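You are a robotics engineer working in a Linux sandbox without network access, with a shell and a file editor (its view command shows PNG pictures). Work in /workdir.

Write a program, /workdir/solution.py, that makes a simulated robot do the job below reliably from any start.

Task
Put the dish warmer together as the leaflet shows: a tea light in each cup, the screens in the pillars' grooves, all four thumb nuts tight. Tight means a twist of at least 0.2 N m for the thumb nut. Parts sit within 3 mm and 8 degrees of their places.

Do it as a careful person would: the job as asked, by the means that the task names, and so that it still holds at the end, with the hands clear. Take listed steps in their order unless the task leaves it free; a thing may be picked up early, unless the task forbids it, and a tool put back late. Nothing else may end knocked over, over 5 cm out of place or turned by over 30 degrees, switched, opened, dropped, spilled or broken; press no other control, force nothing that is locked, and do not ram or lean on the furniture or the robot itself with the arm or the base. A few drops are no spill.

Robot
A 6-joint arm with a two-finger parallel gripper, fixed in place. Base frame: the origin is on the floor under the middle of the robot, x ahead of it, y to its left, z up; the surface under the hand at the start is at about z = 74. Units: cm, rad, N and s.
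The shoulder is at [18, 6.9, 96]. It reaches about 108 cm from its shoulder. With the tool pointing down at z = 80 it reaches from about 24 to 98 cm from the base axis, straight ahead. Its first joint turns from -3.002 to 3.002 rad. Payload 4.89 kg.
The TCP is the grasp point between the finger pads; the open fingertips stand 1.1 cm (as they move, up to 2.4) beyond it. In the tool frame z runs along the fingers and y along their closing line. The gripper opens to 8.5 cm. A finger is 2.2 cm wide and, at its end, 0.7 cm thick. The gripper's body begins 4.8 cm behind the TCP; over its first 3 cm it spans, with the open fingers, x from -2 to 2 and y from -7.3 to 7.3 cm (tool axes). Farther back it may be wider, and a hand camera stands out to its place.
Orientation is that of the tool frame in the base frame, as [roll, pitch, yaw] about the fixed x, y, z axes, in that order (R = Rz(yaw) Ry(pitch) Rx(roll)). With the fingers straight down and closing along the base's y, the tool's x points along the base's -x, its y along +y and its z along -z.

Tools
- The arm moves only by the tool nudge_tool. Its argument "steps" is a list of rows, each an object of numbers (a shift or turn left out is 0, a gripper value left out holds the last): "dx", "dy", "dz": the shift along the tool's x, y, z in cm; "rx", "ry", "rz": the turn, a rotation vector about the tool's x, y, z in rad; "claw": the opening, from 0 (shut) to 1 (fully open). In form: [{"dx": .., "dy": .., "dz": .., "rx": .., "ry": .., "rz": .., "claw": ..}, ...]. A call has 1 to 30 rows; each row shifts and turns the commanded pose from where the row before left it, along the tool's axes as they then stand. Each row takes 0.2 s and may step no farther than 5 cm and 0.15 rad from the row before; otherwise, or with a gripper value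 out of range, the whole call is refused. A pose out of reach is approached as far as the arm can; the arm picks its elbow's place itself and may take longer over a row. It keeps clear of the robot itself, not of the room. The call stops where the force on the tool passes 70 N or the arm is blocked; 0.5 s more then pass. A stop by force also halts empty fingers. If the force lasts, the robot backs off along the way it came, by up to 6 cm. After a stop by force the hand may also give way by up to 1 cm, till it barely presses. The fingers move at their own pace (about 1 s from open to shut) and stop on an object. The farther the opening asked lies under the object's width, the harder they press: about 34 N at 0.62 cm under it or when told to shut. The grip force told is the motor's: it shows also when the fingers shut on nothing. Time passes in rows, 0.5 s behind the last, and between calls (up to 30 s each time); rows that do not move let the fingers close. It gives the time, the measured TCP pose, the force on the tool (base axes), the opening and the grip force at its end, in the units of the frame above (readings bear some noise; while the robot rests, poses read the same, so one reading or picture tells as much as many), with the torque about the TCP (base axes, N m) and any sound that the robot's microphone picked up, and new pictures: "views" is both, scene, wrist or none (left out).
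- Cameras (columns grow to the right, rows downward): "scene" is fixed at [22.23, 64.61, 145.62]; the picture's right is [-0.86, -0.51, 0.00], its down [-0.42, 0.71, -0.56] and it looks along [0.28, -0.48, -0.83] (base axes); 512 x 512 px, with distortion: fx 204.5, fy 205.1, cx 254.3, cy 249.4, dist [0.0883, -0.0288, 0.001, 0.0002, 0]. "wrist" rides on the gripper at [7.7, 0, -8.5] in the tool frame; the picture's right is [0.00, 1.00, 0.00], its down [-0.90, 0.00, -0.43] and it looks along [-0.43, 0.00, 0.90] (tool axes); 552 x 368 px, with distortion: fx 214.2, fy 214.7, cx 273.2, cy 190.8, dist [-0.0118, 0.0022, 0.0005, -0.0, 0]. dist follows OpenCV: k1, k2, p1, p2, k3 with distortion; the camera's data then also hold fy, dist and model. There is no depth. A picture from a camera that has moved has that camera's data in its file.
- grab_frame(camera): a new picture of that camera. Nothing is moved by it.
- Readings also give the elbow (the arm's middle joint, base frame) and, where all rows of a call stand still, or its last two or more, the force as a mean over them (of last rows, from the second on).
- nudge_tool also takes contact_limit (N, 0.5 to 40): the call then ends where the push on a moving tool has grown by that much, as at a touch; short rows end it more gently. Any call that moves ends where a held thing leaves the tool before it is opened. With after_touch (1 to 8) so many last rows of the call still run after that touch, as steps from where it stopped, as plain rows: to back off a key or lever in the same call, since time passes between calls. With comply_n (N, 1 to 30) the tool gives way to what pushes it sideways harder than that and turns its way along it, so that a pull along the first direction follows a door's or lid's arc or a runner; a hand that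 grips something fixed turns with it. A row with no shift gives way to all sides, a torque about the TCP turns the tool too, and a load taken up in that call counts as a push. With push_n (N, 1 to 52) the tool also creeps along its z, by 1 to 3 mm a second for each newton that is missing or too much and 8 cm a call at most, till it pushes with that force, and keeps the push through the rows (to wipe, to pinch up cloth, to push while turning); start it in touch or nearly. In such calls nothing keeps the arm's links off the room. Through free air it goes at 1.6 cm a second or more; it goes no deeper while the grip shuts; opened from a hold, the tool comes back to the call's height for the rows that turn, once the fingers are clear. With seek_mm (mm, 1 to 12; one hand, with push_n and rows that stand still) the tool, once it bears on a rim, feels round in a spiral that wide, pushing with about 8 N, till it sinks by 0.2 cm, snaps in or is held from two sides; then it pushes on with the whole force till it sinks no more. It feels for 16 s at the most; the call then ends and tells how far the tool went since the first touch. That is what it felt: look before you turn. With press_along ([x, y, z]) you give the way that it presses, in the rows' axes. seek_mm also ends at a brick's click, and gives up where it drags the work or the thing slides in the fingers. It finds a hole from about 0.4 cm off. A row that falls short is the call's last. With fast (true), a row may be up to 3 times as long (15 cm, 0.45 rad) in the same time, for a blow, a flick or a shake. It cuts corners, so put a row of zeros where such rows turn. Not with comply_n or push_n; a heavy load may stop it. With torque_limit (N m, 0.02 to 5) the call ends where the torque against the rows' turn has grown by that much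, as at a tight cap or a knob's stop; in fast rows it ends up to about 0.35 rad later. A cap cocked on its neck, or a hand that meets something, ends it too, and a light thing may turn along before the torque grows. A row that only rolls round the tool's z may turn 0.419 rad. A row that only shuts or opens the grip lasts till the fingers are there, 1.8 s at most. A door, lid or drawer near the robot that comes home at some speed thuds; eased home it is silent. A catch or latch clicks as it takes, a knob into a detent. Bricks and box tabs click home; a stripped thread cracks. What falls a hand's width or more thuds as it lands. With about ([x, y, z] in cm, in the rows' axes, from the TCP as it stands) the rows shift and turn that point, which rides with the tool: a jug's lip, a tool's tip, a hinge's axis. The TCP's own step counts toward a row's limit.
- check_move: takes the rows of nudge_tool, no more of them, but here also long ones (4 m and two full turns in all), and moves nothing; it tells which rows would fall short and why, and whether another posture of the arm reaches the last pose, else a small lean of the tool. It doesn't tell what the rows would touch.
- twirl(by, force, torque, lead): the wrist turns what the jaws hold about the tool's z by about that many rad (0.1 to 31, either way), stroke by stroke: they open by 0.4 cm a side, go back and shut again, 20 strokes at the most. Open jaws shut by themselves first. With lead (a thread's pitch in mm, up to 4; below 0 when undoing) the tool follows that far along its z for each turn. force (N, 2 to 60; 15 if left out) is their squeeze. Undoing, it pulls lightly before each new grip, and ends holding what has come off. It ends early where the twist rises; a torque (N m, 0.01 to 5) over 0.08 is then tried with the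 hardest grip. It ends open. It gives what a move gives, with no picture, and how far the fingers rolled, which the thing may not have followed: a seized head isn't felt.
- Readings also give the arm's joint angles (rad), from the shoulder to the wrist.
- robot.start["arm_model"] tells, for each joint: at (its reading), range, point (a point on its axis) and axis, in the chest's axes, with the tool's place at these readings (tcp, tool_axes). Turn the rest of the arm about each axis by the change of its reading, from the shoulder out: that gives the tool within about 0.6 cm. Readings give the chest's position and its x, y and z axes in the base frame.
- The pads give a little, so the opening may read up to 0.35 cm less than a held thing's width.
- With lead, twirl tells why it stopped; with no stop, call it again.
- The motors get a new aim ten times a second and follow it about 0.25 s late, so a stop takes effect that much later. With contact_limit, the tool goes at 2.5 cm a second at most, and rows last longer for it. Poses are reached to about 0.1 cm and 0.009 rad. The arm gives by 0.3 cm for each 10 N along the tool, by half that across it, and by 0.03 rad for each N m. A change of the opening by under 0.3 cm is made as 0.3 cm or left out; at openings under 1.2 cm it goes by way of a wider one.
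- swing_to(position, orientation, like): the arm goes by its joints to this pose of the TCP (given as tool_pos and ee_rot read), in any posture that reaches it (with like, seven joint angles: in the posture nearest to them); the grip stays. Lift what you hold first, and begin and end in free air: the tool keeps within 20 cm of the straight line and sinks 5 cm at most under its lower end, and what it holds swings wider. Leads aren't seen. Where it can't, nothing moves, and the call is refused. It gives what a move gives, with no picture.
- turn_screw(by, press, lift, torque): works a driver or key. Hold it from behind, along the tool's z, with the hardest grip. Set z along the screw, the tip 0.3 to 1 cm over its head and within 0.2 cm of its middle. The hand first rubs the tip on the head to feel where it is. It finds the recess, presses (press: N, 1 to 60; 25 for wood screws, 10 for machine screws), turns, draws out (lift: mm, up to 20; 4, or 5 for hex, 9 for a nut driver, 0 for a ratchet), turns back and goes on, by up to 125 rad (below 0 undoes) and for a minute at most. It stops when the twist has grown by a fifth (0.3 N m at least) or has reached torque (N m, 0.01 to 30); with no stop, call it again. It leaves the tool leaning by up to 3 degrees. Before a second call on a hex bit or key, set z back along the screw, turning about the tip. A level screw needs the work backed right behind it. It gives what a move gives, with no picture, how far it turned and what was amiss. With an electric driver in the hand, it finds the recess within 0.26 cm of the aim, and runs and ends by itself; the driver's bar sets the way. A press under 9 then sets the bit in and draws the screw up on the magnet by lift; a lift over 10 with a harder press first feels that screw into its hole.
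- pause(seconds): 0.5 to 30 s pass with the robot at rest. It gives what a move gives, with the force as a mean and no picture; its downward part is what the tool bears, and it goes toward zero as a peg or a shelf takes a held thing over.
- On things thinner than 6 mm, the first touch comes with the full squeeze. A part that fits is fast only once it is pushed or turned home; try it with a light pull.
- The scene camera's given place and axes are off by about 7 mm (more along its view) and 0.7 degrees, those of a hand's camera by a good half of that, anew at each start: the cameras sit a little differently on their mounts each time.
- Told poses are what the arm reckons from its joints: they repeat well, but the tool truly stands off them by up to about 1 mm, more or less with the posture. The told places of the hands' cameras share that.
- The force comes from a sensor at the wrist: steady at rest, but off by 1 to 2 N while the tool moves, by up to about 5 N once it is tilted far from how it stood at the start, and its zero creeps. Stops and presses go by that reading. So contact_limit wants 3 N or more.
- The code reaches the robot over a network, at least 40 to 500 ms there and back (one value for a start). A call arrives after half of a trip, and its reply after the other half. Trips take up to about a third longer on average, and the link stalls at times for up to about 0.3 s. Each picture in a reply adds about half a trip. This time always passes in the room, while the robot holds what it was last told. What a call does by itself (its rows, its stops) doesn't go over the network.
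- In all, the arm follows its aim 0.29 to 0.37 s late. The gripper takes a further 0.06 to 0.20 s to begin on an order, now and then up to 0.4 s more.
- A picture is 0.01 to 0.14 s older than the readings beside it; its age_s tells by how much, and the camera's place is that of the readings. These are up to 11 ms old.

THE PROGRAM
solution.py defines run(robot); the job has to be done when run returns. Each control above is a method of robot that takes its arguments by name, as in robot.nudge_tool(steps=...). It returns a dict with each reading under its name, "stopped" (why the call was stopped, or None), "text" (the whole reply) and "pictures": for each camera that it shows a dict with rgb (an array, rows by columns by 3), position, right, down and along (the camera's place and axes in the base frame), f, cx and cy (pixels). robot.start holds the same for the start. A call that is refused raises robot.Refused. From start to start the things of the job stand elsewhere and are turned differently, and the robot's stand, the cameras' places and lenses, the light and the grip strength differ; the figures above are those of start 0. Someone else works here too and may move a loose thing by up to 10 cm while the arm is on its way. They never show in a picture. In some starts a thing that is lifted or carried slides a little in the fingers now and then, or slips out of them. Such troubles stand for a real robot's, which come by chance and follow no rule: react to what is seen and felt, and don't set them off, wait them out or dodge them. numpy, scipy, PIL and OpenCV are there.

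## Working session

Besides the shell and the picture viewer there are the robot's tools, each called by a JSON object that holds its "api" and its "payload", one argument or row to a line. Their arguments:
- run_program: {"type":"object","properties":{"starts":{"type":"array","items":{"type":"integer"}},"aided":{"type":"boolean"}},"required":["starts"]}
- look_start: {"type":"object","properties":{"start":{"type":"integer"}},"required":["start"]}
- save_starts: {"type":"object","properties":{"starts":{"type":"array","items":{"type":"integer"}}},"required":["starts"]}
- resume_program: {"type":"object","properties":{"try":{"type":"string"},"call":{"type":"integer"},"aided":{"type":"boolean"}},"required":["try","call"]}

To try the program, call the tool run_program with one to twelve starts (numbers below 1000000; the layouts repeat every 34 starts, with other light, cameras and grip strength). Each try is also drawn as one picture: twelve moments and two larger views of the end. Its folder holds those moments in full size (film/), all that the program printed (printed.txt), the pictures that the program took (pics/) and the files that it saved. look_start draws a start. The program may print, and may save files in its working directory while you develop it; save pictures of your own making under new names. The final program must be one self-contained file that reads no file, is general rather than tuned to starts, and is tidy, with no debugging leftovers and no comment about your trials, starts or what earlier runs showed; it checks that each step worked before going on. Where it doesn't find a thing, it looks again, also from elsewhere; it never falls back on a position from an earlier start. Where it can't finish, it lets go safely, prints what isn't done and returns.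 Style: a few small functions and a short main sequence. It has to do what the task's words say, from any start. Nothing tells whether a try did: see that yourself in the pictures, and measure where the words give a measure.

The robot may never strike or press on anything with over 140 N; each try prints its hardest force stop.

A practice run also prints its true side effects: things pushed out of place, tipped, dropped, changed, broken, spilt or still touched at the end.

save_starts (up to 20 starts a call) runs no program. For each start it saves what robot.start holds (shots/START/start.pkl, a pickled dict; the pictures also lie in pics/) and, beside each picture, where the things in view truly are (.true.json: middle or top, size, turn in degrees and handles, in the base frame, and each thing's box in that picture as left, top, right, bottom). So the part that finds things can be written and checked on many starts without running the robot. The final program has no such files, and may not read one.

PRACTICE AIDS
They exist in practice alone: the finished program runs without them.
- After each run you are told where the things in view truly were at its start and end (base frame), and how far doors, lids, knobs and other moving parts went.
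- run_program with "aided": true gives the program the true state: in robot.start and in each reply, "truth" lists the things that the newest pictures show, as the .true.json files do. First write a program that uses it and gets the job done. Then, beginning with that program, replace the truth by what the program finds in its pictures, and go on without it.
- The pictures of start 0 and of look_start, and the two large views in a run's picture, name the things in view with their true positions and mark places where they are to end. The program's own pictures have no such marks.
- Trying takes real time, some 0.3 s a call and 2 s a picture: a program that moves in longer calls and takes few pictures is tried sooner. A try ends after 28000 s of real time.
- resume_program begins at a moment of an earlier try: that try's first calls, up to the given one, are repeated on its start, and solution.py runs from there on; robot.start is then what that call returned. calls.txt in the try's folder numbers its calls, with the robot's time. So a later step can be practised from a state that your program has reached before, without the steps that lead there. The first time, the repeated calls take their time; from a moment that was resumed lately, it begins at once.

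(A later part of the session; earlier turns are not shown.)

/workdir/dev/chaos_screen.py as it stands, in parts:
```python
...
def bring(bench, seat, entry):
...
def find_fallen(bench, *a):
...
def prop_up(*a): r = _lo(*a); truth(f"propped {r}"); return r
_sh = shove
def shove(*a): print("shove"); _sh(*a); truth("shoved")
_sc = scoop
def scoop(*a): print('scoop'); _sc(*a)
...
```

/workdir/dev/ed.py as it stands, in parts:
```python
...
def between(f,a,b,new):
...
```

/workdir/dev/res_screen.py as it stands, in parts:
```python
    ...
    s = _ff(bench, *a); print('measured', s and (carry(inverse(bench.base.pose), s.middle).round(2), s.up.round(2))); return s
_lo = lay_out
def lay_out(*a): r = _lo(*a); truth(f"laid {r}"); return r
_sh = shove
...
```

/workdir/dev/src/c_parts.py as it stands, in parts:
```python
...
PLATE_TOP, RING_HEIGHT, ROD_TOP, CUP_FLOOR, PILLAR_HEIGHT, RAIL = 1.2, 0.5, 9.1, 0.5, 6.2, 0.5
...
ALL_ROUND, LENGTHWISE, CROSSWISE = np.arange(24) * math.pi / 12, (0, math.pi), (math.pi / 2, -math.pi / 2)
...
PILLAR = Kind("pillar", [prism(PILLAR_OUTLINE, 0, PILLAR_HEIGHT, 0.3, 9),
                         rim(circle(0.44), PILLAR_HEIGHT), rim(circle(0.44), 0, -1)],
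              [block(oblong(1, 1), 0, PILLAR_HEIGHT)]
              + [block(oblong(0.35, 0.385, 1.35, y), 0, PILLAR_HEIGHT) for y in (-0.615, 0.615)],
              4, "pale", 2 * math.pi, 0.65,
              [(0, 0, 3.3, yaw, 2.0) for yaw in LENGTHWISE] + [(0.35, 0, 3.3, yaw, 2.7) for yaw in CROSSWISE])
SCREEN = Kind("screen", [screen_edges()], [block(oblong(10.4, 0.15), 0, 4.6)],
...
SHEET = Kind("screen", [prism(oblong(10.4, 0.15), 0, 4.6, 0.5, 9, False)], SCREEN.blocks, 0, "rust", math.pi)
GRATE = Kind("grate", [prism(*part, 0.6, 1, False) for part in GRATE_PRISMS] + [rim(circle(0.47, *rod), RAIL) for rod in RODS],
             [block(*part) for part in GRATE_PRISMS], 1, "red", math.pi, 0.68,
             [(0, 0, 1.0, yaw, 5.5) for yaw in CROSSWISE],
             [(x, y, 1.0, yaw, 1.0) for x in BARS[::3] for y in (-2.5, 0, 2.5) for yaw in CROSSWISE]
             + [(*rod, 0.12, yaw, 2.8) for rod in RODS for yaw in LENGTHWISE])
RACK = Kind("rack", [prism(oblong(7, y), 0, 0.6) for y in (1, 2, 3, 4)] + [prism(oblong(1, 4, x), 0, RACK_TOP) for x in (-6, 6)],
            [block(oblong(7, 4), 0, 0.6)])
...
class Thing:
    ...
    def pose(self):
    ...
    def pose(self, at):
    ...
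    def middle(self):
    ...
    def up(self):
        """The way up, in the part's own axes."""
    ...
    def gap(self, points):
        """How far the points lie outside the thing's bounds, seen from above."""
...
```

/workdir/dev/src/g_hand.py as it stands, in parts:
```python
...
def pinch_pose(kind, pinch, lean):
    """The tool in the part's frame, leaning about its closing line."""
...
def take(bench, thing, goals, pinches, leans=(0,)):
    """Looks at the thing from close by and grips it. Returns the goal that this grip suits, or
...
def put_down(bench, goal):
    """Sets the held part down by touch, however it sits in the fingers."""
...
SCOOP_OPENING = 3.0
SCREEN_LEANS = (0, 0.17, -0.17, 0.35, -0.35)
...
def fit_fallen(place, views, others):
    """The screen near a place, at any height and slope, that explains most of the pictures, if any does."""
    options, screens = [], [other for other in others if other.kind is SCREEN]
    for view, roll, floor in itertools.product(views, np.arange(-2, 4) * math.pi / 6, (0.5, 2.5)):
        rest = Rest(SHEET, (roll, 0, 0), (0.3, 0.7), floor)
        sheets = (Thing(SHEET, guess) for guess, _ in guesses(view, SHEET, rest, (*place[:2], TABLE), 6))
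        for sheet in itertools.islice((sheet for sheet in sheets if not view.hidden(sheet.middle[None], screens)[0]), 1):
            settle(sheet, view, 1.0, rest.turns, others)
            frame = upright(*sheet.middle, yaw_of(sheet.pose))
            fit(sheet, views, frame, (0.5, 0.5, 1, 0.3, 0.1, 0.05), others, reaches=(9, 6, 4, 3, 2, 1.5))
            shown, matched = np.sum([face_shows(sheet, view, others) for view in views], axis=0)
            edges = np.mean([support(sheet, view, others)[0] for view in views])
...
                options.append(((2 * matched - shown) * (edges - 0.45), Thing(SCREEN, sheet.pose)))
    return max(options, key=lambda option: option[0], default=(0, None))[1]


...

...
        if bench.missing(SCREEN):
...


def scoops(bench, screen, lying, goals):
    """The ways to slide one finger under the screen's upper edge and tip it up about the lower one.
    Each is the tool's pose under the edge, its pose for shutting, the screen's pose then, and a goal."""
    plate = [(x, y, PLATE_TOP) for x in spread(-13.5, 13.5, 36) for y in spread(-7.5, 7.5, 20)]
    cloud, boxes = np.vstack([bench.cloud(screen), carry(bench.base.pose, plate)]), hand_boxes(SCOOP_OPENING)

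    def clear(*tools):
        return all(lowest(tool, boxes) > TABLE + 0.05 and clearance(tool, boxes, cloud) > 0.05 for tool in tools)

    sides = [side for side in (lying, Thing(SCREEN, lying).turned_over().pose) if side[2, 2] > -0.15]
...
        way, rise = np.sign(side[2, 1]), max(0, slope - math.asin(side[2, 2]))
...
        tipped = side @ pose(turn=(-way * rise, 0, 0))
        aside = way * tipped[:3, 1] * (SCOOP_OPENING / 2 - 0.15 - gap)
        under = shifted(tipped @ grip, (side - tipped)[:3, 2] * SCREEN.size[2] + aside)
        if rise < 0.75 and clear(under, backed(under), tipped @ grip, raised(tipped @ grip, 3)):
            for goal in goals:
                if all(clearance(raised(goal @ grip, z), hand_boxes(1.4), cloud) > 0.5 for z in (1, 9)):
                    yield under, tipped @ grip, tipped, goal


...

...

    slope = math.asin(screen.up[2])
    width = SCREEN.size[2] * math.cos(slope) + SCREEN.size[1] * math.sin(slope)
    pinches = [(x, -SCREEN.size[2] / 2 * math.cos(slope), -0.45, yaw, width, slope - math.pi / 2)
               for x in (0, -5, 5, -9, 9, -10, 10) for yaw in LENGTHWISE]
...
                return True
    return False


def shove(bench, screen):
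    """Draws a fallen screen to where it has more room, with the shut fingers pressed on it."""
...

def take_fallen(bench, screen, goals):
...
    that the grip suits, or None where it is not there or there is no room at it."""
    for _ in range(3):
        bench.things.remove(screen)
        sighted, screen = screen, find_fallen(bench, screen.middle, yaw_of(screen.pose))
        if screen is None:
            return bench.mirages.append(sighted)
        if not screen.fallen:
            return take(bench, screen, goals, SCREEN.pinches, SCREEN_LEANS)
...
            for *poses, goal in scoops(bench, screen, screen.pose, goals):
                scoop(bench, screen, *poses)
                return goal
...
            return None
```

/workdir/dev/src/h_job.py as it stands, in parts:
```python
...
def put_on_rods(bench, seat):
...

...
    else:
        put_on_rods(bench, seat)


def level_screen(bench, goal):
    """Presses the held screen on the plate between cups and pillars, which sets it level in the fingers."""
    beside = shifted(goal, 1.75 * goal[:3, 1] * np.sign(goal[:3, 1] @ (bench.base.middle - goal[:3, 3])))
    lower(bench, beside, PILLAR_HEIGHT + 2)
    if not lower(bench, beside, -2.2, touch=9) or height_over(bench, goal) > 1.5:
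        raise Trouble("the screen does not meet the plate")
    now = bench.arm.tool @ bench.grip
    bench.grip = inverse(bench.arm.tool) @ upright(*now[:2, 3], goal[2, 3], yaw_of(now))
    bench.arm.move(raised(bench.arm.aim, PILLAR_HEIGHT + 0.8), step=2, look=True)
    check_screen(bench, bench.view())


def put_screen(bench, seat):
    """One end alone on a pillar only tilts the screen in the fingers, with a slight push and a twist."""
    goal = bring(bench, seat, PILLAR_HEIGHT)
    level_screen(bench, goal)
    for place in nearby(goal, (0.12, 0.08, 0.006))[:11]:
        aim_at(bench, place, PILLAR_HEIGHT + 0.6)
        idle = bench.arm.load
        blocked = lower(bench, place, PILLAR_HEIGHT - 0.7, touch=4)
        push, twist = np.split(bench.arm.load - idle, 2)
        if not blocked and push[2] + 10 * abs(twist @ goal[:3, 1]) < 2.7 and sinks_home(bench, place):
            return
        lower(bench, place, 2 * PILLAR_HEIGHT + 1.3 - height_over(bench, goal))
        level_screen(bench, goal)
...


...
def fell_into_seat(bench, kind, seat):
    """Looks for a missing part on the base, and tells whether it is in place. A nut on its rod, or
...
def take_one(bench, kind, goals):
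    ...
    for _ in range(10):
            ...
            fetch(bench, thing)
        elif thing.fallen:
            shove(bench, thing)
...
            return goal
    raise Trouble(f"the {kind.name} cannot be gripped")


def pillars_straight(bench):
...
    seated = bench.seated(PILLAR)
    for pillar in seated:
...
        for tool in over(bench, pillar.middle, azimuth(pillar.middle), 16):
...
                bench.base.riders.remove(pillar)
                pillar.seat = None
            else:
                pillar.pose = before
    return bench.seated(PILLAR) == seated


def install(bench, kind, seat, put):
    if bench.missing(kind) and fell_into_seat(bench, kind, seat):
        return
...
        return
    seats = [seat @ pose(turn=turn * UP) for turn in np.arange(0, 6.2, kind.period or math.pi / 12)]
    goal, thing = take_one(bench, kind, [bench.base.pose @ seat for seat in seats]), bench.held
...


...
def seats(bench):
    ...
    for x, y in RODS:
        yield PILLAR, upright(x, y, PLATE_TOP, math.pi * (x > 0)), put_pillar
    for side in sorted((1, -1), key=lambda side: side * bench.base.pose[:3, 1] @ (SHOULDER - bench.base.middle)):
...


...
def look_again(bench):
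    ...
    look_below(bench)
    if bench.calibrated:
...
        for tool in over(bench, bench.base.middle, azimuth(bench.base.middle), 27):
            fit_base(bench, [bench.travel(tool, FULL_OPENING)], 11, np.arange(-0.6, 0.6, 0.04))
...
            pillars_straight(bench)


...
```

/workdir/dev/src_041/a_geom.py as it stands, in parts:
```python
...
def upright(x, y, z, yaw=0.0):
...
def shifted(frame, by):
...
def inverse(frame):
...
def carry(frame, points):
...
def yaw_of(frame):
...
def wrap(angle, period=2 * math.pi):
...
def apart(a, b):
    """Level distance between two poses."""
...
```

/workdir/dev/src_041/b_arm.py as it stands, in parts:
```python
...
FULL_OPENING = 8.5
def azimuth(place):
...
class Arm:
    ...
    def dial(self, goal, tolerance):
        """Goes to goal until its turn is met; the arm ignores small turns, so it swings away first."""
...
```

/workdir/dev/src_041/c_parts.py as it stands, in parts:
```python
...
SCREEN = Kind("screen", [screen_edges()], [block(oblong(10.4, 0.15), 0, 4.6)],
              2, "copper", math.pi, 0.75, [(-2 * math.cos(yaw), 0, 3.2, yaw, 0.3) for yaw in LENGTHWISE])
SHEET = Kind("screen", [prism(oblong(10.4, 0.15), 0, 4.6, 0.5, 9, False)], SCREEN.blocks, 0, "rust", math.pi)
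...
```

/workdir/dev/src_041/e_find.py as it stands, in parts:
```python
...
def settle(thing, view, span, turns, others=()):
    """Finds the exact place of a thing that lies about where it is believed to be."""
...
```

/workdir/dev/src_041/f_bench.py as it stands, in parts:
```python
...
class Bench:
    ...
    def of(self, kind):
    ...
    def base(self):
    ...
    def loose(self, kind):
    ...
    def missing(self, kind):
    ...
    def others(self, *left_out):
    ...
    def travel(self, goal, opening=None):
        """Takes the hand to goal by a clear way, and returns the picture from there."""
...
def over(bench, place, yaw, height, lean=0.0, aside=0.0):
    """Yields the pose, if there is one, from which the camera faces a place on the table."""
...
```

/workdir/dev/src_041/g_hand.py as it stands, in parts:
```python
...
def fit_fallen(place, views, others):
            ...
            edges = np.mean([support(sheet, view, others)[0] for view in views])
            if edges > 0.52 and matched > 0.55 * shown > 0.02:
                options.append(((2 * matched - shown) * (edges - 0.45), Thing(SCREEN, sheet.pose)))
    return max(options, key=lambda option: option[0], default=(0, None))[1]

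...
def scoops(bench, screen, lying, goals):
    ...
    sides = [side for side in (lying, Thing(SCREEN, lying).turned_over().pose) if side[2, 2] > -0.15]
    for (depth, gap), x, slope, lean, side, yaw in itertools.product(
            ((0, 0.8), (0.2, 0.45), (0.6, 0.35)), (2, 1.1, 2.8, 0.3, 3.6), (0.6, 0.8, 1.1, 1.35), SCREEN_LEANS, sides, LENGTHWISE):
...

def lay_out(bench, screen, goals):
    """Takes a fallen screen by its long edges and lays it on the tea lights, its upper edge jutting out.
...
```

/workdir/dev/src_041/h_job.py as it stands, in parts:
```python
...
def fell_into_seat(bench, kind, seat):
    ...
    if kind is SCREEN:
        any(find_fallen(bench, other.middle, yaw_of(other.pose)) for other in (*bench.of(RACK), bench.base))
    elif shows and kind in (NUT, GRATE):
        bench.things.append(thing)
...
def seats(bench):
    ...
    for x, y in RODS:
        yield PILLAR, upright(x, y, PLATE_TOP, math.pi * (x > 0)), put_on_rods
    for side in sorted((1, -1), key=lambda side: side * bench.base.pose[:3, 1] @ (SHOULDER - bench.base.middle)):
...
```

{"api": "run_program", "payload": {
  "starts": [2,8,9,10,11],
  "aided": true
}}

```text
start 2: the program ran to its end; ended at 1730 s after 570 calls; force stops 0; side effects: none; picture: runs/041_start2/film.png
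truly, at the start (base frame, cm): warmer base middle [75.7, -26.2, 78.5], turned -135.0 degrees; candle cup middle [77.1, -5.6, 74.7], turned -156.0 degrees; tea light middle [73.1, -73.6, 74.9], turned -158.0 degrees; candle cup middle [40.3, -31.7, 74.7], turned -130.0 degrees; tea light middle [74.0, -44.3, 74.9], turned 95.0 degrees; candle cup middle [69.7, -59.2, 74.7], turned -116.0 degrees; tea light middle [55.1, -34.4, 74.9], turned 23.0 degrees; grooved pillar middle [49.0, -62.8, 77.1], turned -22.0 degrees; grooved pillar middle [62.9, -45.5, 77.1], turned -25.0 degrees; grooved pillar middle [34.9, -38.3, 77.1], turned -36.0 degrees; grooved pillar middle [62.2, -57.9, 77.1], turned -48.0 degrees; wind screen middle [94.0, -10.6, 76.9], turned -45.0 degrees; wind screen middle [90.5, -14.1, 76.9], turned -45.0 degrees; top grate middle [105.5, 2.5, 75.1], turned 153.0 degrees; thumb nut middle [56.8, -52.7, 74.7], turned -34.0 degrees; thumb nut middle [47.1, -50.5, 74.7], turned 18.0 degrees
truly, at the end (base frame, cm): warmer base middle [75.7, -26.2, 78.5], turned -135.0 degrees; candle cup middle [75.7, -26.1, 75.9], turned -125.0 degrees; tea light middle [80.6, -21.5, 76.6], turned -106.0 degrees; candle cup middle [70.8, -31.0, 75.9], turned 96.0 degrees; tea light middle [75.7, -26.1, 76.6], turned 125.0 degrees; candle cup middle [80.5, -21.4, 75.9], turned 4.0 degrees; tea light middle [70.9, -31.1, 76.6], turned -65.0 degrees; grooved pillar middle [63.9, -30.1, 78.3], turned 45.0 degrees; grooved pillar middle [87.4, -22.2, 78.3], turned -126.0 degrees; grooved pillar middle [79.7, -14.4, 78.3], turned -136.0 degrees; grooved pillar middle [71.6, -38.0, 78.3], turned 45.0 degrees; wind screen middle [83.4, -17.0, 77.5], turned 18.0 degrees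; wind screen middle [79.6, -30.2, 77.5], turned 44.0 degrees; top grate middle [105.5, 2.5, 75.1], turned 153.0 degrees; thumb nut middle [67.4, -13.2, 74.7], turned 92.0 degrees; leaflet middle [98.7, -44.4, 87.3], turned -138.0 degrees
] fetch cup [ 67.  -51.9  74.8] up [ 0.  0. -1.]
[106] fetch tea light [ 73.2 -73.6  74.9] up [0. 0. 1.]
[210] drop from [ 9.  -2.6 18.6]
[213] fell [([23.9, -2.0, 2.9], 0, 90), ([10.2, 1.1, 2.6], 124, -48)]
[213] Trouble: the held thing left the tool (test).
[230] measured (array([10.2 ,  1.19,  2.64]), array([-0.  ,  0.76,  0.65]))
[233] measured (array([10.28,  1.17,  2.62]), array([-0.01,  0.79,  0.61]))
[233] scoop
[243] Trouble: a pillar has been turned.
[260] lift_off pillar [ 79.7 -14.   78.3] up [0. 0. 1.]
[285] fetch pillar [ 96.3 -35.3  75.4] up [-1.  0.  0.]
[298] fetch pillar [ 79.9 -51.5  75.4] up [-1.  0.  0.]
[323] Trouble: no pillar was found.
[344] GOT [([23.9, -2.0, 2.9], 0, 90), ([-10.2, -9.7, 19.4], 173, -75)]
[345] drop from [-10.4  -8.4  29.9]
[348] fell [([23.9, -2.0, 2.9], 0, 90), ([-3.3, -6.9, 2.4], 91, 77)]
[348] Trouble: the held thing left the tool (test).
[363] measured None
[366] measured (array([-3.17, -6.82,  2.35]), array([-0.21,  0.98,  0.02]))
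[369] measured (array([-3.21, -6.83,  2.39]), array([0.2 , 0.98, 0.03]))
[380] laid True [([24.0, -2.0, 2.9], 0, -90), ([-2.6, 0.8, 3.6], 90, 0)]
[383] measured (array([-2.58,  0.83,  3.62]), array([-0.  ,  1.  ,  0.04]))
[383] scoop
[388] Trouble: the fingers did not get the fallen screen by its faces.
[401] measured (array([-2.73, -1.49,  3.71]), array([-0.  ,  1.  ,  0.07]))
[412] laid True [([23.9, -2.0, 2.9], 0, -90), ([2.5, 0.9, 3.6], 90, 0)]
[415] measured (array([2.5 , 0.83, 3.6 ]), array([0.  , 1.  , 0.03]))
[415] scoop
[451] drop from [12.8  3.  25.8]
[454] fell [([12.0, 1.5, 2.4], 63, -26), ([-0.1, -5.7, 3.5], 180, -1)]
[454] Trouble: the held thing left the tool (test).
[466] lift_off pillar [ 79.7 -14.1  78.3] up [0. 0. 1.]
[500] measured (array([11.82,  1.12,  2.52]), array([-0.06,  0.81,  0.58]))
[503] measured (array([11.93,  1.1 ,  2.55]), array([-0.07,  0.83,  0.55]))
[507] Trouble: the fingers shut to 0.3 cm on the screen.
[516] measured (array([11.94,  1.07,  2.85]), array([-0.,  0.,  1.]))
[516] Trouble: the screen cannot be gripped.
[522] Trouble: the screen cannot be gripped.
[528] Trouble: the screen cannot be gripped.
[534] Trouble: the screen cannot be gripped.
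[540] Trouble: the screen cannot be gripped.
[546] Trouble: the screen cannot be gripped.
[552] Trouble: the screen cannot be gripped.
[558] Trouble: the screen cannot be gripped.
[564] Trouble: the screen cannot be gripped.
[570] Not in place: 1 x grate, 1 x screen, 4 x thumb nut
cpu 253 seated 11

start 8: the program ran to its end; ended at 995 s after 370 calls; force stops 0; side effects: none; picture: runs/041_start8/film.png
truly, at the start (base frame, cm): warmer base middle [59.4, -19.5, 78.5], turned 158.0 degrees; candle cup middle [52.6, -47.4, 74.7], turned -132.0 degrees; tea light middle [75.0, -32.1, 74.9], turned -161.0 degrees; candle cup middle [37.8, -62.0, 74.7], turned 139.0 degrees; tea light middle [27.4, -36.5, 74.9], turned 174.0 degrees; candle cup middle [64.4, -54.9, 74.7], turned -176.0 degrees; tea light middle [31.6, -55.0, 74.9], turned 169.0 degrees; grooved pillar middle [67.2, -68.2, 77.1], turned -63.0 degrees; grooved pillar middle [75.9, -42.9, 77.1], turned 69.0 degrees; grooved pillar middle [41.1, -37.8, 77.1], turned -29.0 degrees; grooved pillar middle [47.1, -62.7, 77.1], turned 43.0 degrees; wind screen middle [83.4, -14.1, 76.9], turned -45.0 degrees; wind screen middle [79.9, -17.6, 76.9], turned -45.0 degrees; top grate middle [98.2, -2.6, 75.1], turned -52.0 degrees; thumb nut middle [60.8, -47.1, 74.7], turned 158.0 degrees; thumb nut middle [47.5, -51.9, 74.7], turned -92.0 degrees
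truly, at the end (base frame, cm): warmer base middle [59.4, -19.5, 78.5], turned 158.0 degrees; candle cup middle [59.3, -19.6, 75.9], turned -48.0 degrees; tea light middle [53.0, -17.2, 76.6], turned 0.0 degrees; candle cup middle [65.6, -22.0, 75.9], turned 177.0 degrees; tea light middle [65.5, -22.1, 76.6], turned -85.0 degrees; candle cup middle [53.1, -17.1, 75.9], turned -4.0 degrees; grooved pillar middle [71.7, -18.6, 78.3], turned 158.0 degrees; grooved pillar middle [67.6, -28.7, 78.3], turned 159.0 degrees; grooved pillar middle [47.0, -20.5, 78.3], turned -22.0 degrees; grooved pillar middle [51.0, -10.3, 78.3], turned -31.0 degrees; wind screen middle [83.6, -13.9, 76.9], turned -45.0 degrees; wind screen middle [56.9, -18.3, 77.6], turned 149.0 degrees; top grate middle [98.2, -2.6, 75.1], turned -52.0 degrees; thumb nut middle [60.8, -47.1, 74.7], turned 158.0 degrees; thumb nut middle [47.5, -51.9, 74.7], turned -92.0 degrees; thumb nut middle [40.1, -54.0, 74.7], turned -36.0 degrees
[40] Trouble: the fingers shut to 0.0 cm on the cup.
[195] fetch pillar [ 67.4 -68.1  77.1] up [0. 0. 1.]
[228] drop from [-19.9  -8.9   9.2]
[231] fell [([-20.3, -14.0, 2.9], 0, -23), ([-17.1, -7.1, 1.9], 104, -24)]
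[231] Trouble: the held thing left the tool (test).
[244] measured (array([-17.08,  -7.11,   1.93]), array([0.  , 0.96, 0.3 ]))
[255] laid True [([-20.3, -14.0, 2.9], 0, -23), ([2.5, -1.1, 3.6], 90, -1)]
[259] measured (array([ 2.49, -1.1 ,  3.58]), array([-0.  ,  1.  ,  0.02]))
[259] scoop
[264] Trouble: the fingers did not get the fallen screen by its faces.
[270] Trouble: the base is not where it was seen.
[274] Trouble: the base is not where it was seen.
[278] Trouble: the base is not where it was seen.
[289] measured (array([2.54, 0.26, 3.58]), array([-0.  ,  1.  ,  0.02]))
[289] scoop
[294] Trouble: the fingers did not get the fallen screen by its faces.
[305] measured (array([2.54, 1.19, 3.59]), array([-0.  ,  1.  ,  0.01]))
[305] scoop
[319] GOT [([-20.3, -14.0, 2.9], 0, -23), ([-16.1, -6.1, 18.0], 2, 6)]
[320] drop from [-14.1  -5.8  25.4]
[323] fell [([-20.4, -14.3, 2.9], 8, -23), ([-18.8, -7.6, 2.1], 106, -51)]
[323] Trouble: the held thing left the tool (test).
[338] measured (array([-18.75,  -7.47,   2.16]), array([0.12, 0.94, 0.32]))
[341] measured (array([-18.79,  -7.46,   2.3 ]), array([0.14, 0.94, 0.3 ]))
[348] Trouble: stopped in row 3: the held thing left the tool; the commanded pose is now the measured one.
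[352] DROP wind screen put_down tool [ 65.8 -21.2  85.7] from [ 77.4 -20.2] on base [-6.6 -0.9 11.7] [([56.9, -18.3, 77.6], 90)]
[354] Trouble: the base is not where it was seen.
[358] Trouble: the base is not where it was seen.
[362] Trouble: the base is not where it was seen.
[366] Trouble: the base is not where it was seen.
[370] Not in place: 1 x grate, 2 x screen, 4 x thumb nut
cpu 181 seated 10

start 9: the program ran to its end; ended at 1728 s after 598 calls; force stops 0; side effects: none; picture: runs/041_start9/film.png
truly, at the start (base frame, cm): warmer base middle [72.1, -36.8, 78.5], turned -135.0 degrees; candle cup middle [87.4, -44.0, 74.7], turned 119.0 degrees; tea light middle [39.6, -34.7, 74.9], turned -103.0 degrees; candle cup middle [49.7, -42.5, 74.7], turned 118.0 degrees; tea light middle [59.2, -56.3, 74.9], turned 136.0 degrees; candle cup middle [58.1, -74.5, 74.7], turned 123.0 degrees; tea light middle [38.9, -47.6, 74.9], turned 33.0 degrees; grooved pillar middle [62.9, -69.4, 77.1], turned -32.0 degrees; grooved pillar middle [76.0, -50.9, 77.1], turned -96.0 degrees; grooved pillar middle [72.0, -57.1, 77.1], turned -96.0 degrees; grooved pillar middle [55.6, -37.6, 77.1], turned 43.0 degrees; wind screen middle [90.5, -21.2, 76.9], turned -45.0 degrees; top grate middle [95.7, -0.2, 75.1], turned 161.0 degrees; thumb nut middle [48.6, -30.6, 74.7], turned -157.0 degrees
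truly, at the end (base frame, cm): warmer base middle [72.1, -36.8, 78.5], turned -135.0 degrees; candle cup middle [76.9, -31.9, 75.9], turned -76.0 degrees; tea light middle [67.5, -41.5, 76.6], turned -179.0 degrees; candle cup middle [67.4, -41.5, 75.9], turned -2.0 degrees; tea light middle [76.8, -31.8, 76.6], turned -164.0 degrees; candle cup middle [72.1, -36.7, 75.9], turned -146.0 degrees; tea light middle [72.0, -36.7, 76.6], turned 63.0 degrees; grooved pillar middle [68.1, -48.6, 78.3], turned 47.0 degrees; grooved pillar middle [83.9, -32.8, 78.3], turned -135.0 degrees; grooved pillar middle [60.4, -40.8, 78.3], turned 45.0 degrees; grooved pillar middle [76.1, -25.0, 78.3], turned -135.0 degrees; wind screen middle [72.8, -38.0, 77.6], turned 46.0 degrees; wind screen middle [76.0, -40.7, 77.5], turned 45.0 degrees; top grate middle [95.7, -0.2, 75.1], turned 161.0 degrees; thumb nut middle [53.1, -65.0, 74.7], turned 36.0 degrees; thumb nut middle [46.0, -59.0, 74.7], turned -165.0 degrees
ble: the fingers did not get the fallen screen by its faces.
[385] measured (array([ 2.63, -3.16,  2.79]), array([0.01, 0.75, 0.66]))
[385] scoop
[427] drop from [-10.7   2.5  30.8]
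[430] fell [([-3.6, -13.4, 3.4], 90, -90), ([0.1, -5.6, 3.5], 0, 0)]
[430] Trouble: the held thing left the tool (test).
[444] measured None
[447] measured (array([ -3.78, -13.51,   3.55]), array([-0.31,  0.95,  0.07]))
[450] measured (array([ -3.81, -13.41,   3.45]), array([0.31, 0.95, 0.02]))
[450] scoop
[455] Trouble: the fingers did not get the fallen screen by its faces.
[466] measured (array([ -2.95, -13.36,   3.56]), array([-0.31,  0.95,  0.1 ]))
[466] scoop
[471] Trouble: the fingers did not get the fallen screen by its faces.
[480] measured (array([ -2.18, -13.32,   3.58]), array([-0.3 ,  0.95,  0.12]))
[480] scoop
[485] Trouble: the fingers did not get the fallen screen by its faces.
[494] measured (array([ -0.78, -13.48,   3.58]), array([-0.29,  0.94,  0.16]))
[494] scoop
[504] GOT [([-10.2, 0.2, 18.1], 167, -82), ([0.1, -5.6, 3.5], 0, 0)]
[505] drop from [-10.8   2.1  22. ]
[508] fell [([-3.3, 7.0, 2.4], 89, 84), ([0.1, -5.6, 3.5], 0, 0)]
[508] Trouble: the held thing left the tool (test).
[522] measured None
[525] measured (array([-3.38,  6.99,  2.13]), array([0.18, 0.98, 0.06]))
[528] measured (array([-3.75,  4.28,  3.01]), array([-0.22,  0.97,  0.08]))
[539] laid True [([-0.2, 0.9, 3.6], 90, 0), ([0.1, -5.6, 3.5], 0, 0)]
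[543] measured (array([-0.25,  0.96,  3.58]), array([0.  , 1.  , 0.05]))
[543] scoop
[548] Trouble: the fingers did not get the fallen screen by its faces.
[557] measured (array([-0.4 , -0.45,  3.61]), array([0.  , 1.  , 0.07]))
[557] scoop
[562] Trouble: the fingers did not get the fallen screen by its faces.
[571] measured (array([-0.37, -1.28,  3.57]), array([0.  , 1.  , 0.03]))
[572] laid False [([-0.2, -1.4, 3.6], 90, 1), ([0.1, -5.6, 3.5], 0, 0)]
[572] shove
[572] Trouble: there is no room for the hand at the fallen screen.
[581] measured (array([-0.37, -1.25,  3.59]), array([-0.  ,  1.  ,  0.06]))
[582] laid False [([-0.2, -1.4, 3.6], 90, 1), ([0.1, -5.6, 3.5], 0, 0)]
[582] shove
[582] Trouble: there is no room for the hand at the fallen screen.
[591] measured (array([-0.34, -1.24,  3.58]), array([0.  , 1.  , 0.06]))
[592] laid False [([-0.2, -1.4, 3.6], 90, 1), ([0.1, -5.6, 3.5], 0, 0)]
[592] shove
[592] Trouble: there is no room for the hand at the fallen screen.
[598] Not in place: 1 x grate, 1 x screen, 4 x thumb nut
cpu 340 seated 11

start 10: the program ran to its end; ended at 2136 s after 901 calls; force stops 0; side effects: none; picture: runs/041_start10/film.png
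truly, at the start (base frame, cm): warmer base middle [60.6, 25.6, 78.5], turned 80.0 degrees; candle cup middle [65.7, -1.4, 74.7], turned -63.0 degrees; tea light middle [53.5, -14.5, 74.9], turned -12.0 degrees; candle cup middle [76.5, 18.2, 74.7], turned -170.0 degrees; tea light middle [69.4, -17.4, 74.9], turned -49.0 degrees; candle cup middle [85.3, 4.8, 74.7], turned -84.0 degrees; tea light middle [42.2, 1.0, 74.9], turned -178.0 degrees; grooved pillar middle [63.6, 6.0, 77.1], turned -1.0 degrees; grooved pillar middle [88.3, -8.5, 77.1], turned -89.0 degrees; grooved pillar middle [74.8, 9.4, 77.1], turned -24.0 degrees; grooved pillar middle [57.9, 6.2, 77.1], turned -57.0 degrees; wind screen middle [64.0, 49.0, 76.9], turned 0.0 degrees; wind screen middle [64.0, 44.0, 76.9], turned 0.0 degrees; top grate middle [62.1, 70.7, 75.1], turned 47.0 degrees; thumb nut middle [70.5, -11.4, 74.7], turned 160.0 degrees; thumb nut middle [37.2, -5.9, 74.7], turned 92.0 degrees
truly, at the end (base frame, cm): warmer base middle [60.6, 25.6, 78.5], turned 80.0 degrees; candle cup middle [59.3, 18.9, 75.9], turned 137.0 degrees; tea light middle [60.5, 25.6, 76.6], turned 50.0 degrees; candle cup middle [60.6, 25.6, 75.9], turned -151.0 degrees; tea light middle [61.9, 32.2, 76.6], turned -2.0 degrees; candle cup middle [61.8, 32.3, 75.9], turned 87.0 degrees; tea light middle [59.2, 18.9, 76.6], turned 104.0 degrees; grooved pillar middle [68.0, 35.7, 78.3], turned -100.0 degrees; grooved pillar middle [64.1, 13.6, 78.3], turned 86.0 degrees; grooved pillar middle [53.2, 15.5, 78.3], turned 80.0 degrees; grooved pillar middle [57.1, 37.6, 78.3], turned -100.0 degrees; wind screen middle [30.7, 40.3, 76.3], turned -2.0 degrees; wind screen middle [66.7, 18.4,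 76.4], turned 16.0 degrees; top grate middle [62.1, 70.7, 75.1], turned 47.0 degrees; thumb nut middle [70.5, -11.4, 74.7], turned 160.0 degrees; thumb nut middle [37.2, -5.9, 74.7], turned 92.0 degrees
[187] drop from [18.3  2.   9.2]
[190] fell [([23.6, 0.8, 2.9], 0, -80), ([18.6, 0.1, 2.9], 0, -80)]
[190] Trouble: the held thing left the tool (test).
[203] measured (array([18.66, -0.02,  2.47]), array([-0.,  0.,  1.]))
[214] GOT [([23.6, 0.7, 2.9], 0, -80), ([-9.1, -10.1, 19.1], 0, -67)]
[215] drop from [-9.9 -8.3 30. ]
[218] fell [([23.6, 0.7, 2.9], 0, -80), ([-6.7, -7.2, 2.5], 59, -69)]
[218] Trouble: the held thing left the tool (test).
[233] measured (array([23.58, -0.2 ,  2.77]), array([0., 0., 1.]))
[250] Trouble: the screen does not meet the plate.
[268] lift_off pillar [64.1 13.6 78.3] up [0. 0. 1.]
[312] Trouble: the screen does not meet the plate.
[344] Trouble: the screen does not meet the plate.
[376] Trouble: the screen does not meet the plate.
[404] Trouble: the screen does not meet the plate.
[448] Trouble: the screen does not meet the plate.
[481] Trouble: the screen does not meet the plate.
[509] Trouble: the screen does not meet the plate.
[551] Trouble: the screen does not meet the plate.
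[579] Trouble: the screen does not meet the plate.
[597] lift_off pillar [64.1 13.5 78.3] up [0. 0. 1.]
[640] Trouble: the screen does not meet the plate.
[668] Trouble: the screen does not meet the plate.
[697] Trouble: the screen does not meet the plate.
[725] Trouble: the screen does not meet the plate.
[755] Trouble: the screen does not meet the plate.
[783] Trouble: the screen does not meet the plate.
[811] Trouble: the screen does not meet the plate.
[839] Trouble: the screen does not meet the plate.
[867] Trouble: the screen does not meet the plate.
[895] Trouble: the screen does not meet the plate.
CALL CAP
cpu 163 seated 10

start 11: the program ran to its end; ended at 2811 s after 731 calls; force stops 0; side effects: none; picture: runs/041_start11/film.png
truly, at the start (base frame, cm): warmer base middle [68.1, -28.8, 78.5], turned -18.0 degrees; candle cup middle [54.3, -45.2, 74.7], turned -120.0 degrees; tea light middle [41.4, -67.4, 74.9], turned -55.0 degrees; candle cup middle [32.7, -40.7, 74.7], turned -140.0 degrees; tea light middle [44.1, -53.2, 74.9], turned -129.0 degrees; candle cup middle [48.7, -35.5, 74.7], turned 63.0 degrees; tea light middle [38.1, -59.4, 74.9], turned 90.0 degrees; grooved pillar middle [65.0, -53.3, 77.1], turned 57.0 degrees; grooved pillar middle [60.2, -77.0, 77.1], turned -74.0 degrees; grooved pillar middle [53.1, -67.0, 77.1], turned 86.0 degrees; grooved pillar middle [41.1, -30.3, 77.1], turned 7.0 degrees; wind screen middle [87.0, -17.6, 76.9], turned -45.0 degrees; wind screen middle [83.4, -21.2, 76.9], turned -45.0 degrees; top grate middle [89.0, -2.7, 75.1], turned 143.0 degrees; thumb nut middle [61.3, -58.8, 74.7], turned 130.0 degrees; thumb nut middle [37.2, -25.2, 74.7], turned 49.0 degrees
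truly, at the end (base frame, cm): warmer base middle [68.1, -28.8, 78.5], turned -18.0 degrees; candle cup middle [61.8, -26.7, 75.9], turned 132.0 degrees; tea light middle [61.8, -26.6, 76.6], turned -121.0 degrees; candle cup middle [74.6, -31.0, 75.9], turned -129.0 degrees; tea light middle [74.5, -31.0, 76.6], turned -45.0 degrees; candle cup middle [68.2, -28.9, 75.9], turned 119.0 degrees; tea light middle [68.1, -28.9, 76.6], turned 173.0 degrees; grooved pillar middle [59.3, -20.1, 78.3], turned -18.0 degrees; grooved pillar middle [80.5, -27.2, 78.3], turned 162.0 degrees; grooved pillar middle [77.0, -37.6, 78.3], turned 162.0 degrees; grooved pillar middle [55.8, -30.6, 78.3], turned -18.0 degrees; wind screen middle [19.0, -52.2, 76.3], turned -45.0 degrees; wind screen middle [67.5, -33.4, 80.7], turned -19.0 degrees; top grate middle [89.0, -2.7, 75.1], turned 143.0 degrees; thumb nut middle [61.3, -58.8, 74.7], turned 130.0 degrees; thumb nut middle [37.2, -25.2, 74.7], turned 49.0 degrees
[174] fetch pillar [ 60.5 -76.8  77.1] up [0. 0. 1.]
[207] drop from [ 1.3  4.8 20.7]
[210] fell [([-14.3, -16.5, 2.9], 0, -27), ([-0.8, 4.6, 6.7], 19, -1)]
[210] Trouble: the held thing left the tool (test).
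[226] lift_off pillar [ 55.8 -30.4  78.3] up [0. 0. 1.]
[261] measured (array([-12.23, -17.68,   2.38]), array([0., 0., 1.]))
[271] Trouble: a pillar has been turned.
[296] fetch pillar [101.6 -28.   75. ] up [0. 1. 0.]
[314] Trouble: the pillar is not where it was seen.
[348] fetch pillar [ 88.5 -41.1  75. ] up [0. 1. 0.]
[363] fetch pillar [ 76.6 -55.3  75. ] up [0. 1. 0.]
[388] Trouble: no pillar was found.
[395] fetch pillar [ 76.2 -52.7  75. ] up [0. 1. 0.]
[406] fetch pillar [101.5 -28.1  75. ] up [0. 1. 0.]
[426] fetch pillar [ 88.4 -41.1  75. ] up [0. 1. 0.]
[449] fetch pillar [ 15.5 -29.5  77.1] up [0. 0. 1.]
[451] Trouble: the pillar is not where it was seen.
[487] Trouble: no pillar was found.
[508] fetch pillar [101.5 -28.   75. ] up [0. 1. 0.]
[521] Trouble: the pillar is not where it was seen.
[557] Trouble: no pillar was found.
[564] fetch pillar [101.7 -28.   75. ] up [0. 1. 0.]
[580] Trouble: the pillar is not where it was seen.
[605] fetch pillar [ 88.5 -41.1  75. ] up [0. 1. 0.]
[618] fetch pillar [ 77.5 -54.2  75. ] up [0. 1. 0.]
[643] Trouble: no pillar was found.
[664] fetch pillar [101.6 -28.1  75. ] up [0. 1. 0.]
[684] fetch pillar [ 88.5 -41.1  75. ] up [0. 1. 0.]
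[699] fetch pillar [ 76.5 -55.2  75. ] up [0. 1. 0.]
[724] Trouble: no pillar was found.
[731] Not in place: 1 x grate, 2 x screen, 4 x thumb nut, 1 x pillar
cpu 714 seated 9
```

```bash
cd /workdir; cp -r dev/src dev/src_041; cat > /tmp/e8.py <<'EOF'
import sys; sys.path.insert(0,'dev'); from ed import *
sub('c','''              2, "copper", math.pi, 0.75, [(-2 * math.cos(yaw), 0, 3.2, yaw, 0.3) for yaw in LENGTHWISE])''',
'''              2, "copper", math.pi, 0.75, [(-2 * math.cos(yaw), 0, 3.2, yaw, 0.3) for yaw in LENGTHWISE],
              [(x, 0, 3.4, yaw, 0.3) for x in (0, -4, 4, -6, 6) for yaw in LENGTHWISE])''')
sub('g','''            if edges > 0.52 and matched > 0.55 * shown > 0.02:
''','''            top = sheet.middle + sheet.pose[:3, 2] * np.sign(sheet.up[2]) * SHEET.middle[2]
            new = all(np.linalg.norm(other.points - top, axis=1).min() > 0.6 for other in screens)
            if new and edges > 0.52 and matched > 0.55 * shown > 0.02:
''')
sub('g','''def scoops(bench''','''def search_screens(bench):
    """Measures fallen screens anew, and looks for missing ones at the rack and on the base."""
    fallen = [screen for screen in bench.loose(SCREEN) if screen.fallen]
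    bench.things = bench.others(*fallen)
    for place in (*fallen, *bench.of(RACK), bench.base):
        if bench.missing(SCREEN):
            find_fallen(bench, place.middle, yaw_of(place.pose))


def scoops(bench''')
between('g','''    for (depth, gap), x, slope''','''        if rise < 0.75''','''    for (tips, gap), x, slope, lean, side, yaw in itertools.product(
            ((2.6, 0.5), (3.0, 0.5), (3.3, 0.35)), (2, 1.1, 2.8, 0.3, 3.6), (0.6, 0.8, 1.1, 1.35), SCREEN_LEANS, sides, LENGTHWISE):
        way, rise = np.sign(side[2, 1]), max(0, slope - math.asin(side[2, 2]))
        grip = pinch_pose(SCREEN, (-x * math.cos(yaw), 0, tips, yaw, 0.3), lean)
        tipped = side @ pose(turn=(-way * rise, 0, 0))
        aside = way * tipped[:3, 1] * (SCOOP_OPENING / 2 - 0.15 - gap)
        under = shifted(tipped @ grip, (side - tipped)[:3, 2] * SCREEN.size[2] + aside)
''')
between('g','def lay_out','def shove','''def prop_up(bench, screen, goals):
    """Takes a fallen screen by its long edges and lets it slide off the tea lights, so that it comes
    to lean on them with its foot at the pillars. Tells whether there was room for that."""
    def sloping(frame, y, z, slope):
        return frame @ pose((0, y, z), (math.pi / 2 - slope, 0, 0))

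    slope = math.asin(screen.up[2])
    width = SCREEN.size[2] * math.cos(slope) + SCREEN.size[1] * math.sin(slope)
    pinches = [(x, -SCREEN.size[2] / 2 * math.cos(slope), -0.45, yaw, width, slope - math.pi / 2)
               for x in (0, -5, 5, -9, 9, -10, 10) for yaw in LENGTHWISE]
    for frame in (bench.base.pose @ upright(0, 0, PLATE_TOP, yaw) for yaw in LENGTHWISE):
        free = all(carry(inverse(frame), other.middle)[1] < 0 for other in bench.seated(SCREEN))
        if free and any(scoops(bench, screen, sloping(frame, 4.4, 0.1, 0.74), goals)):
            if take(bench, screen, [sloping(frame, 4.0, 3.0, slope)], pinches, SCREEN_LEANS) is not None:
                put_down(bench, sloping(frame, 4.0, 1.35, 0.5))
                return True
    return False


''')
between('g','def take_fallen',None,'''def take_fallen(bench, screen, goals):
    """Grips a fallen screen by its faces, if need be after propping it up for that. Returns the goal
    that the grip suits, or None where it is not there or there is no room at it."""
    for _ in range(3):
        bench.things.remove(screen)
        sighted, screen = screen, find_fallen(bench, screen.middle, yaw_of(screen.pose))
        if screen is None:
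            return bench.mirages.append(sighted)
        if not screen.fallen:
            return take(bench, screen, goals, SCREEN.pinches, SCREEN_LEANS)
        if screen.up[2] > 0.2 or bench.troubles % 2:
            for *poses, goal in scoops(bench, screen, screen.pose, goals):
                scoop(bench, screen, *poses)
                return goal
        if not prop_up(bench, screen, goals):
            return None

''')
between('h','def pillars_straight','    goal = bring(bench, seat, PILLAR_HEIGHT)','''def put_screen(bench, seat):
    """One end alone on a pillar only tilts the screen in the fingers, with a slight push and a twist."""
''')
sub('h','''def level_screen(''','''def put_pillar(bench, seat):
    """Slides the pillar down its rod; one that is on its rod already is only turned."""
    goal = bench.base.pose @ seat
    if apart(bench.held.pose, goal) < 0.8:
        bench.arm.dial(shifted(goal, (bench.held.pose - goal)[:3, 3]) @ inverse(bench.grip), 0.01)
    else:
        put_on_rods(bench, seat)


def level_screen(''')
sub('h','math.pi * (x > 0)), put_on_rods','math.pi * (x > 0)), put_pillar')
sub('h','''def install(bench, kind, seat, put):
    if bench.missing(kind) and fell_into_seat(bench, kind, seat):
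        return
''','''def pillars_straight(bench):
    """Notes each pillar as loose that has been turned on its rod, and tells whether none has."""
    seated = bench.seated(PILLAR)
    for pillar in seated:
        play = 0.35 if any(screen.gap(pillar.middle) < 2 for screen in bench.seated(SCREEN)) else math.pi
        for tool in over(bench, pillar.middle, azimuth(pillar.middle), 16):
            view, before = bench.travel(tool, FULL_OPENING), pillar.pose
            score = settle(pillar, view, 0.5, np.arange(-play, play, 0.07), bench.others(pillar))[0]
            if score > 0.6 and abs(wrap(yaw_of(pillar.pose) - yaw_of(bench.base.pose) - math.pi * (pillar.seat[0, 3] > 0))) > 0.1:
                bench.base.riders.remove(pillar)
                pillar.seat = None
            else:
                pillar.pose = before
    return bench.seated(PILLAR) == seated


def install(bench, kind, seat, put):
    if bench.missing(kind) and fell_into_seat(bench, kind, seat):
        return
    if kind is GRATE and not bench.troubles and not pillars_straight(bench):
        return
''')
sub('h','''        any(find_fallen(bench, other.middle, yaw_of(other.pose)) for other in (*bench.of(RACK), bench.base))
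''','''        search_screens(bench)
''')
sub('h','''    if bench.calibrated:
        for tool in over(bench, bench.base.middle, azimuth(bench.base.middle), 27):''','''    if bench.calibrated:
        search_screens(bench)
        for tool in over(bench, bench.base.middle, azimuth(bench.base.middle), 27):''')
sub('h','''        pillars_straight(bench)
''','''        if len(bench.seated(SCREEN)) < SCREEN.count:
            pillars_straight(bench)
''')
sub('h','''        elif thing.fallen:
            shove(bench, thing)
''','''        elif thing.fallen:
            shove(bench, thing)
        elif (goal := take(bench, thing, goals, kind.handles, SCREEN_LEANS)) is not None:
            return goal
''')
EOF
python3 /tmp/e8.py; sed -i 's/^_lo = lay_out/_lo = prop_up/; s/^def lay_out(\*a): r = _lo(\*a); truth(f"laid {r}")/def prop_up(*a): r = _lo(*a); truth(f"propped {r}")/' dev/chaos_screen.py; grep -n "scoop\|propped\|laid" runs/041_start9/lines.txt | head; python3 dev/lv.py 041_start9 4 0.75 450-455 572 | head; python3 dev/lv.py 041_start11 4 0.6 211-216 262-272
```

```text
92:[245] scoop
96:[261] scoop
100:[277] scoop
104:[304] laid True [([24.2, -2.0, 2.9], 0, -90), ([2.7, -1.2, 3.6], 90, 0)]
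106:[318] laid True [([2.7, 0.9, 3.6], 90, 0)]
108:[321] scoop
112:[337] scoop
116:[365] laid True [([2.6, -1.1, 3.6], 90, 0)]
118:[369] scoop
122:[385] scoop
```

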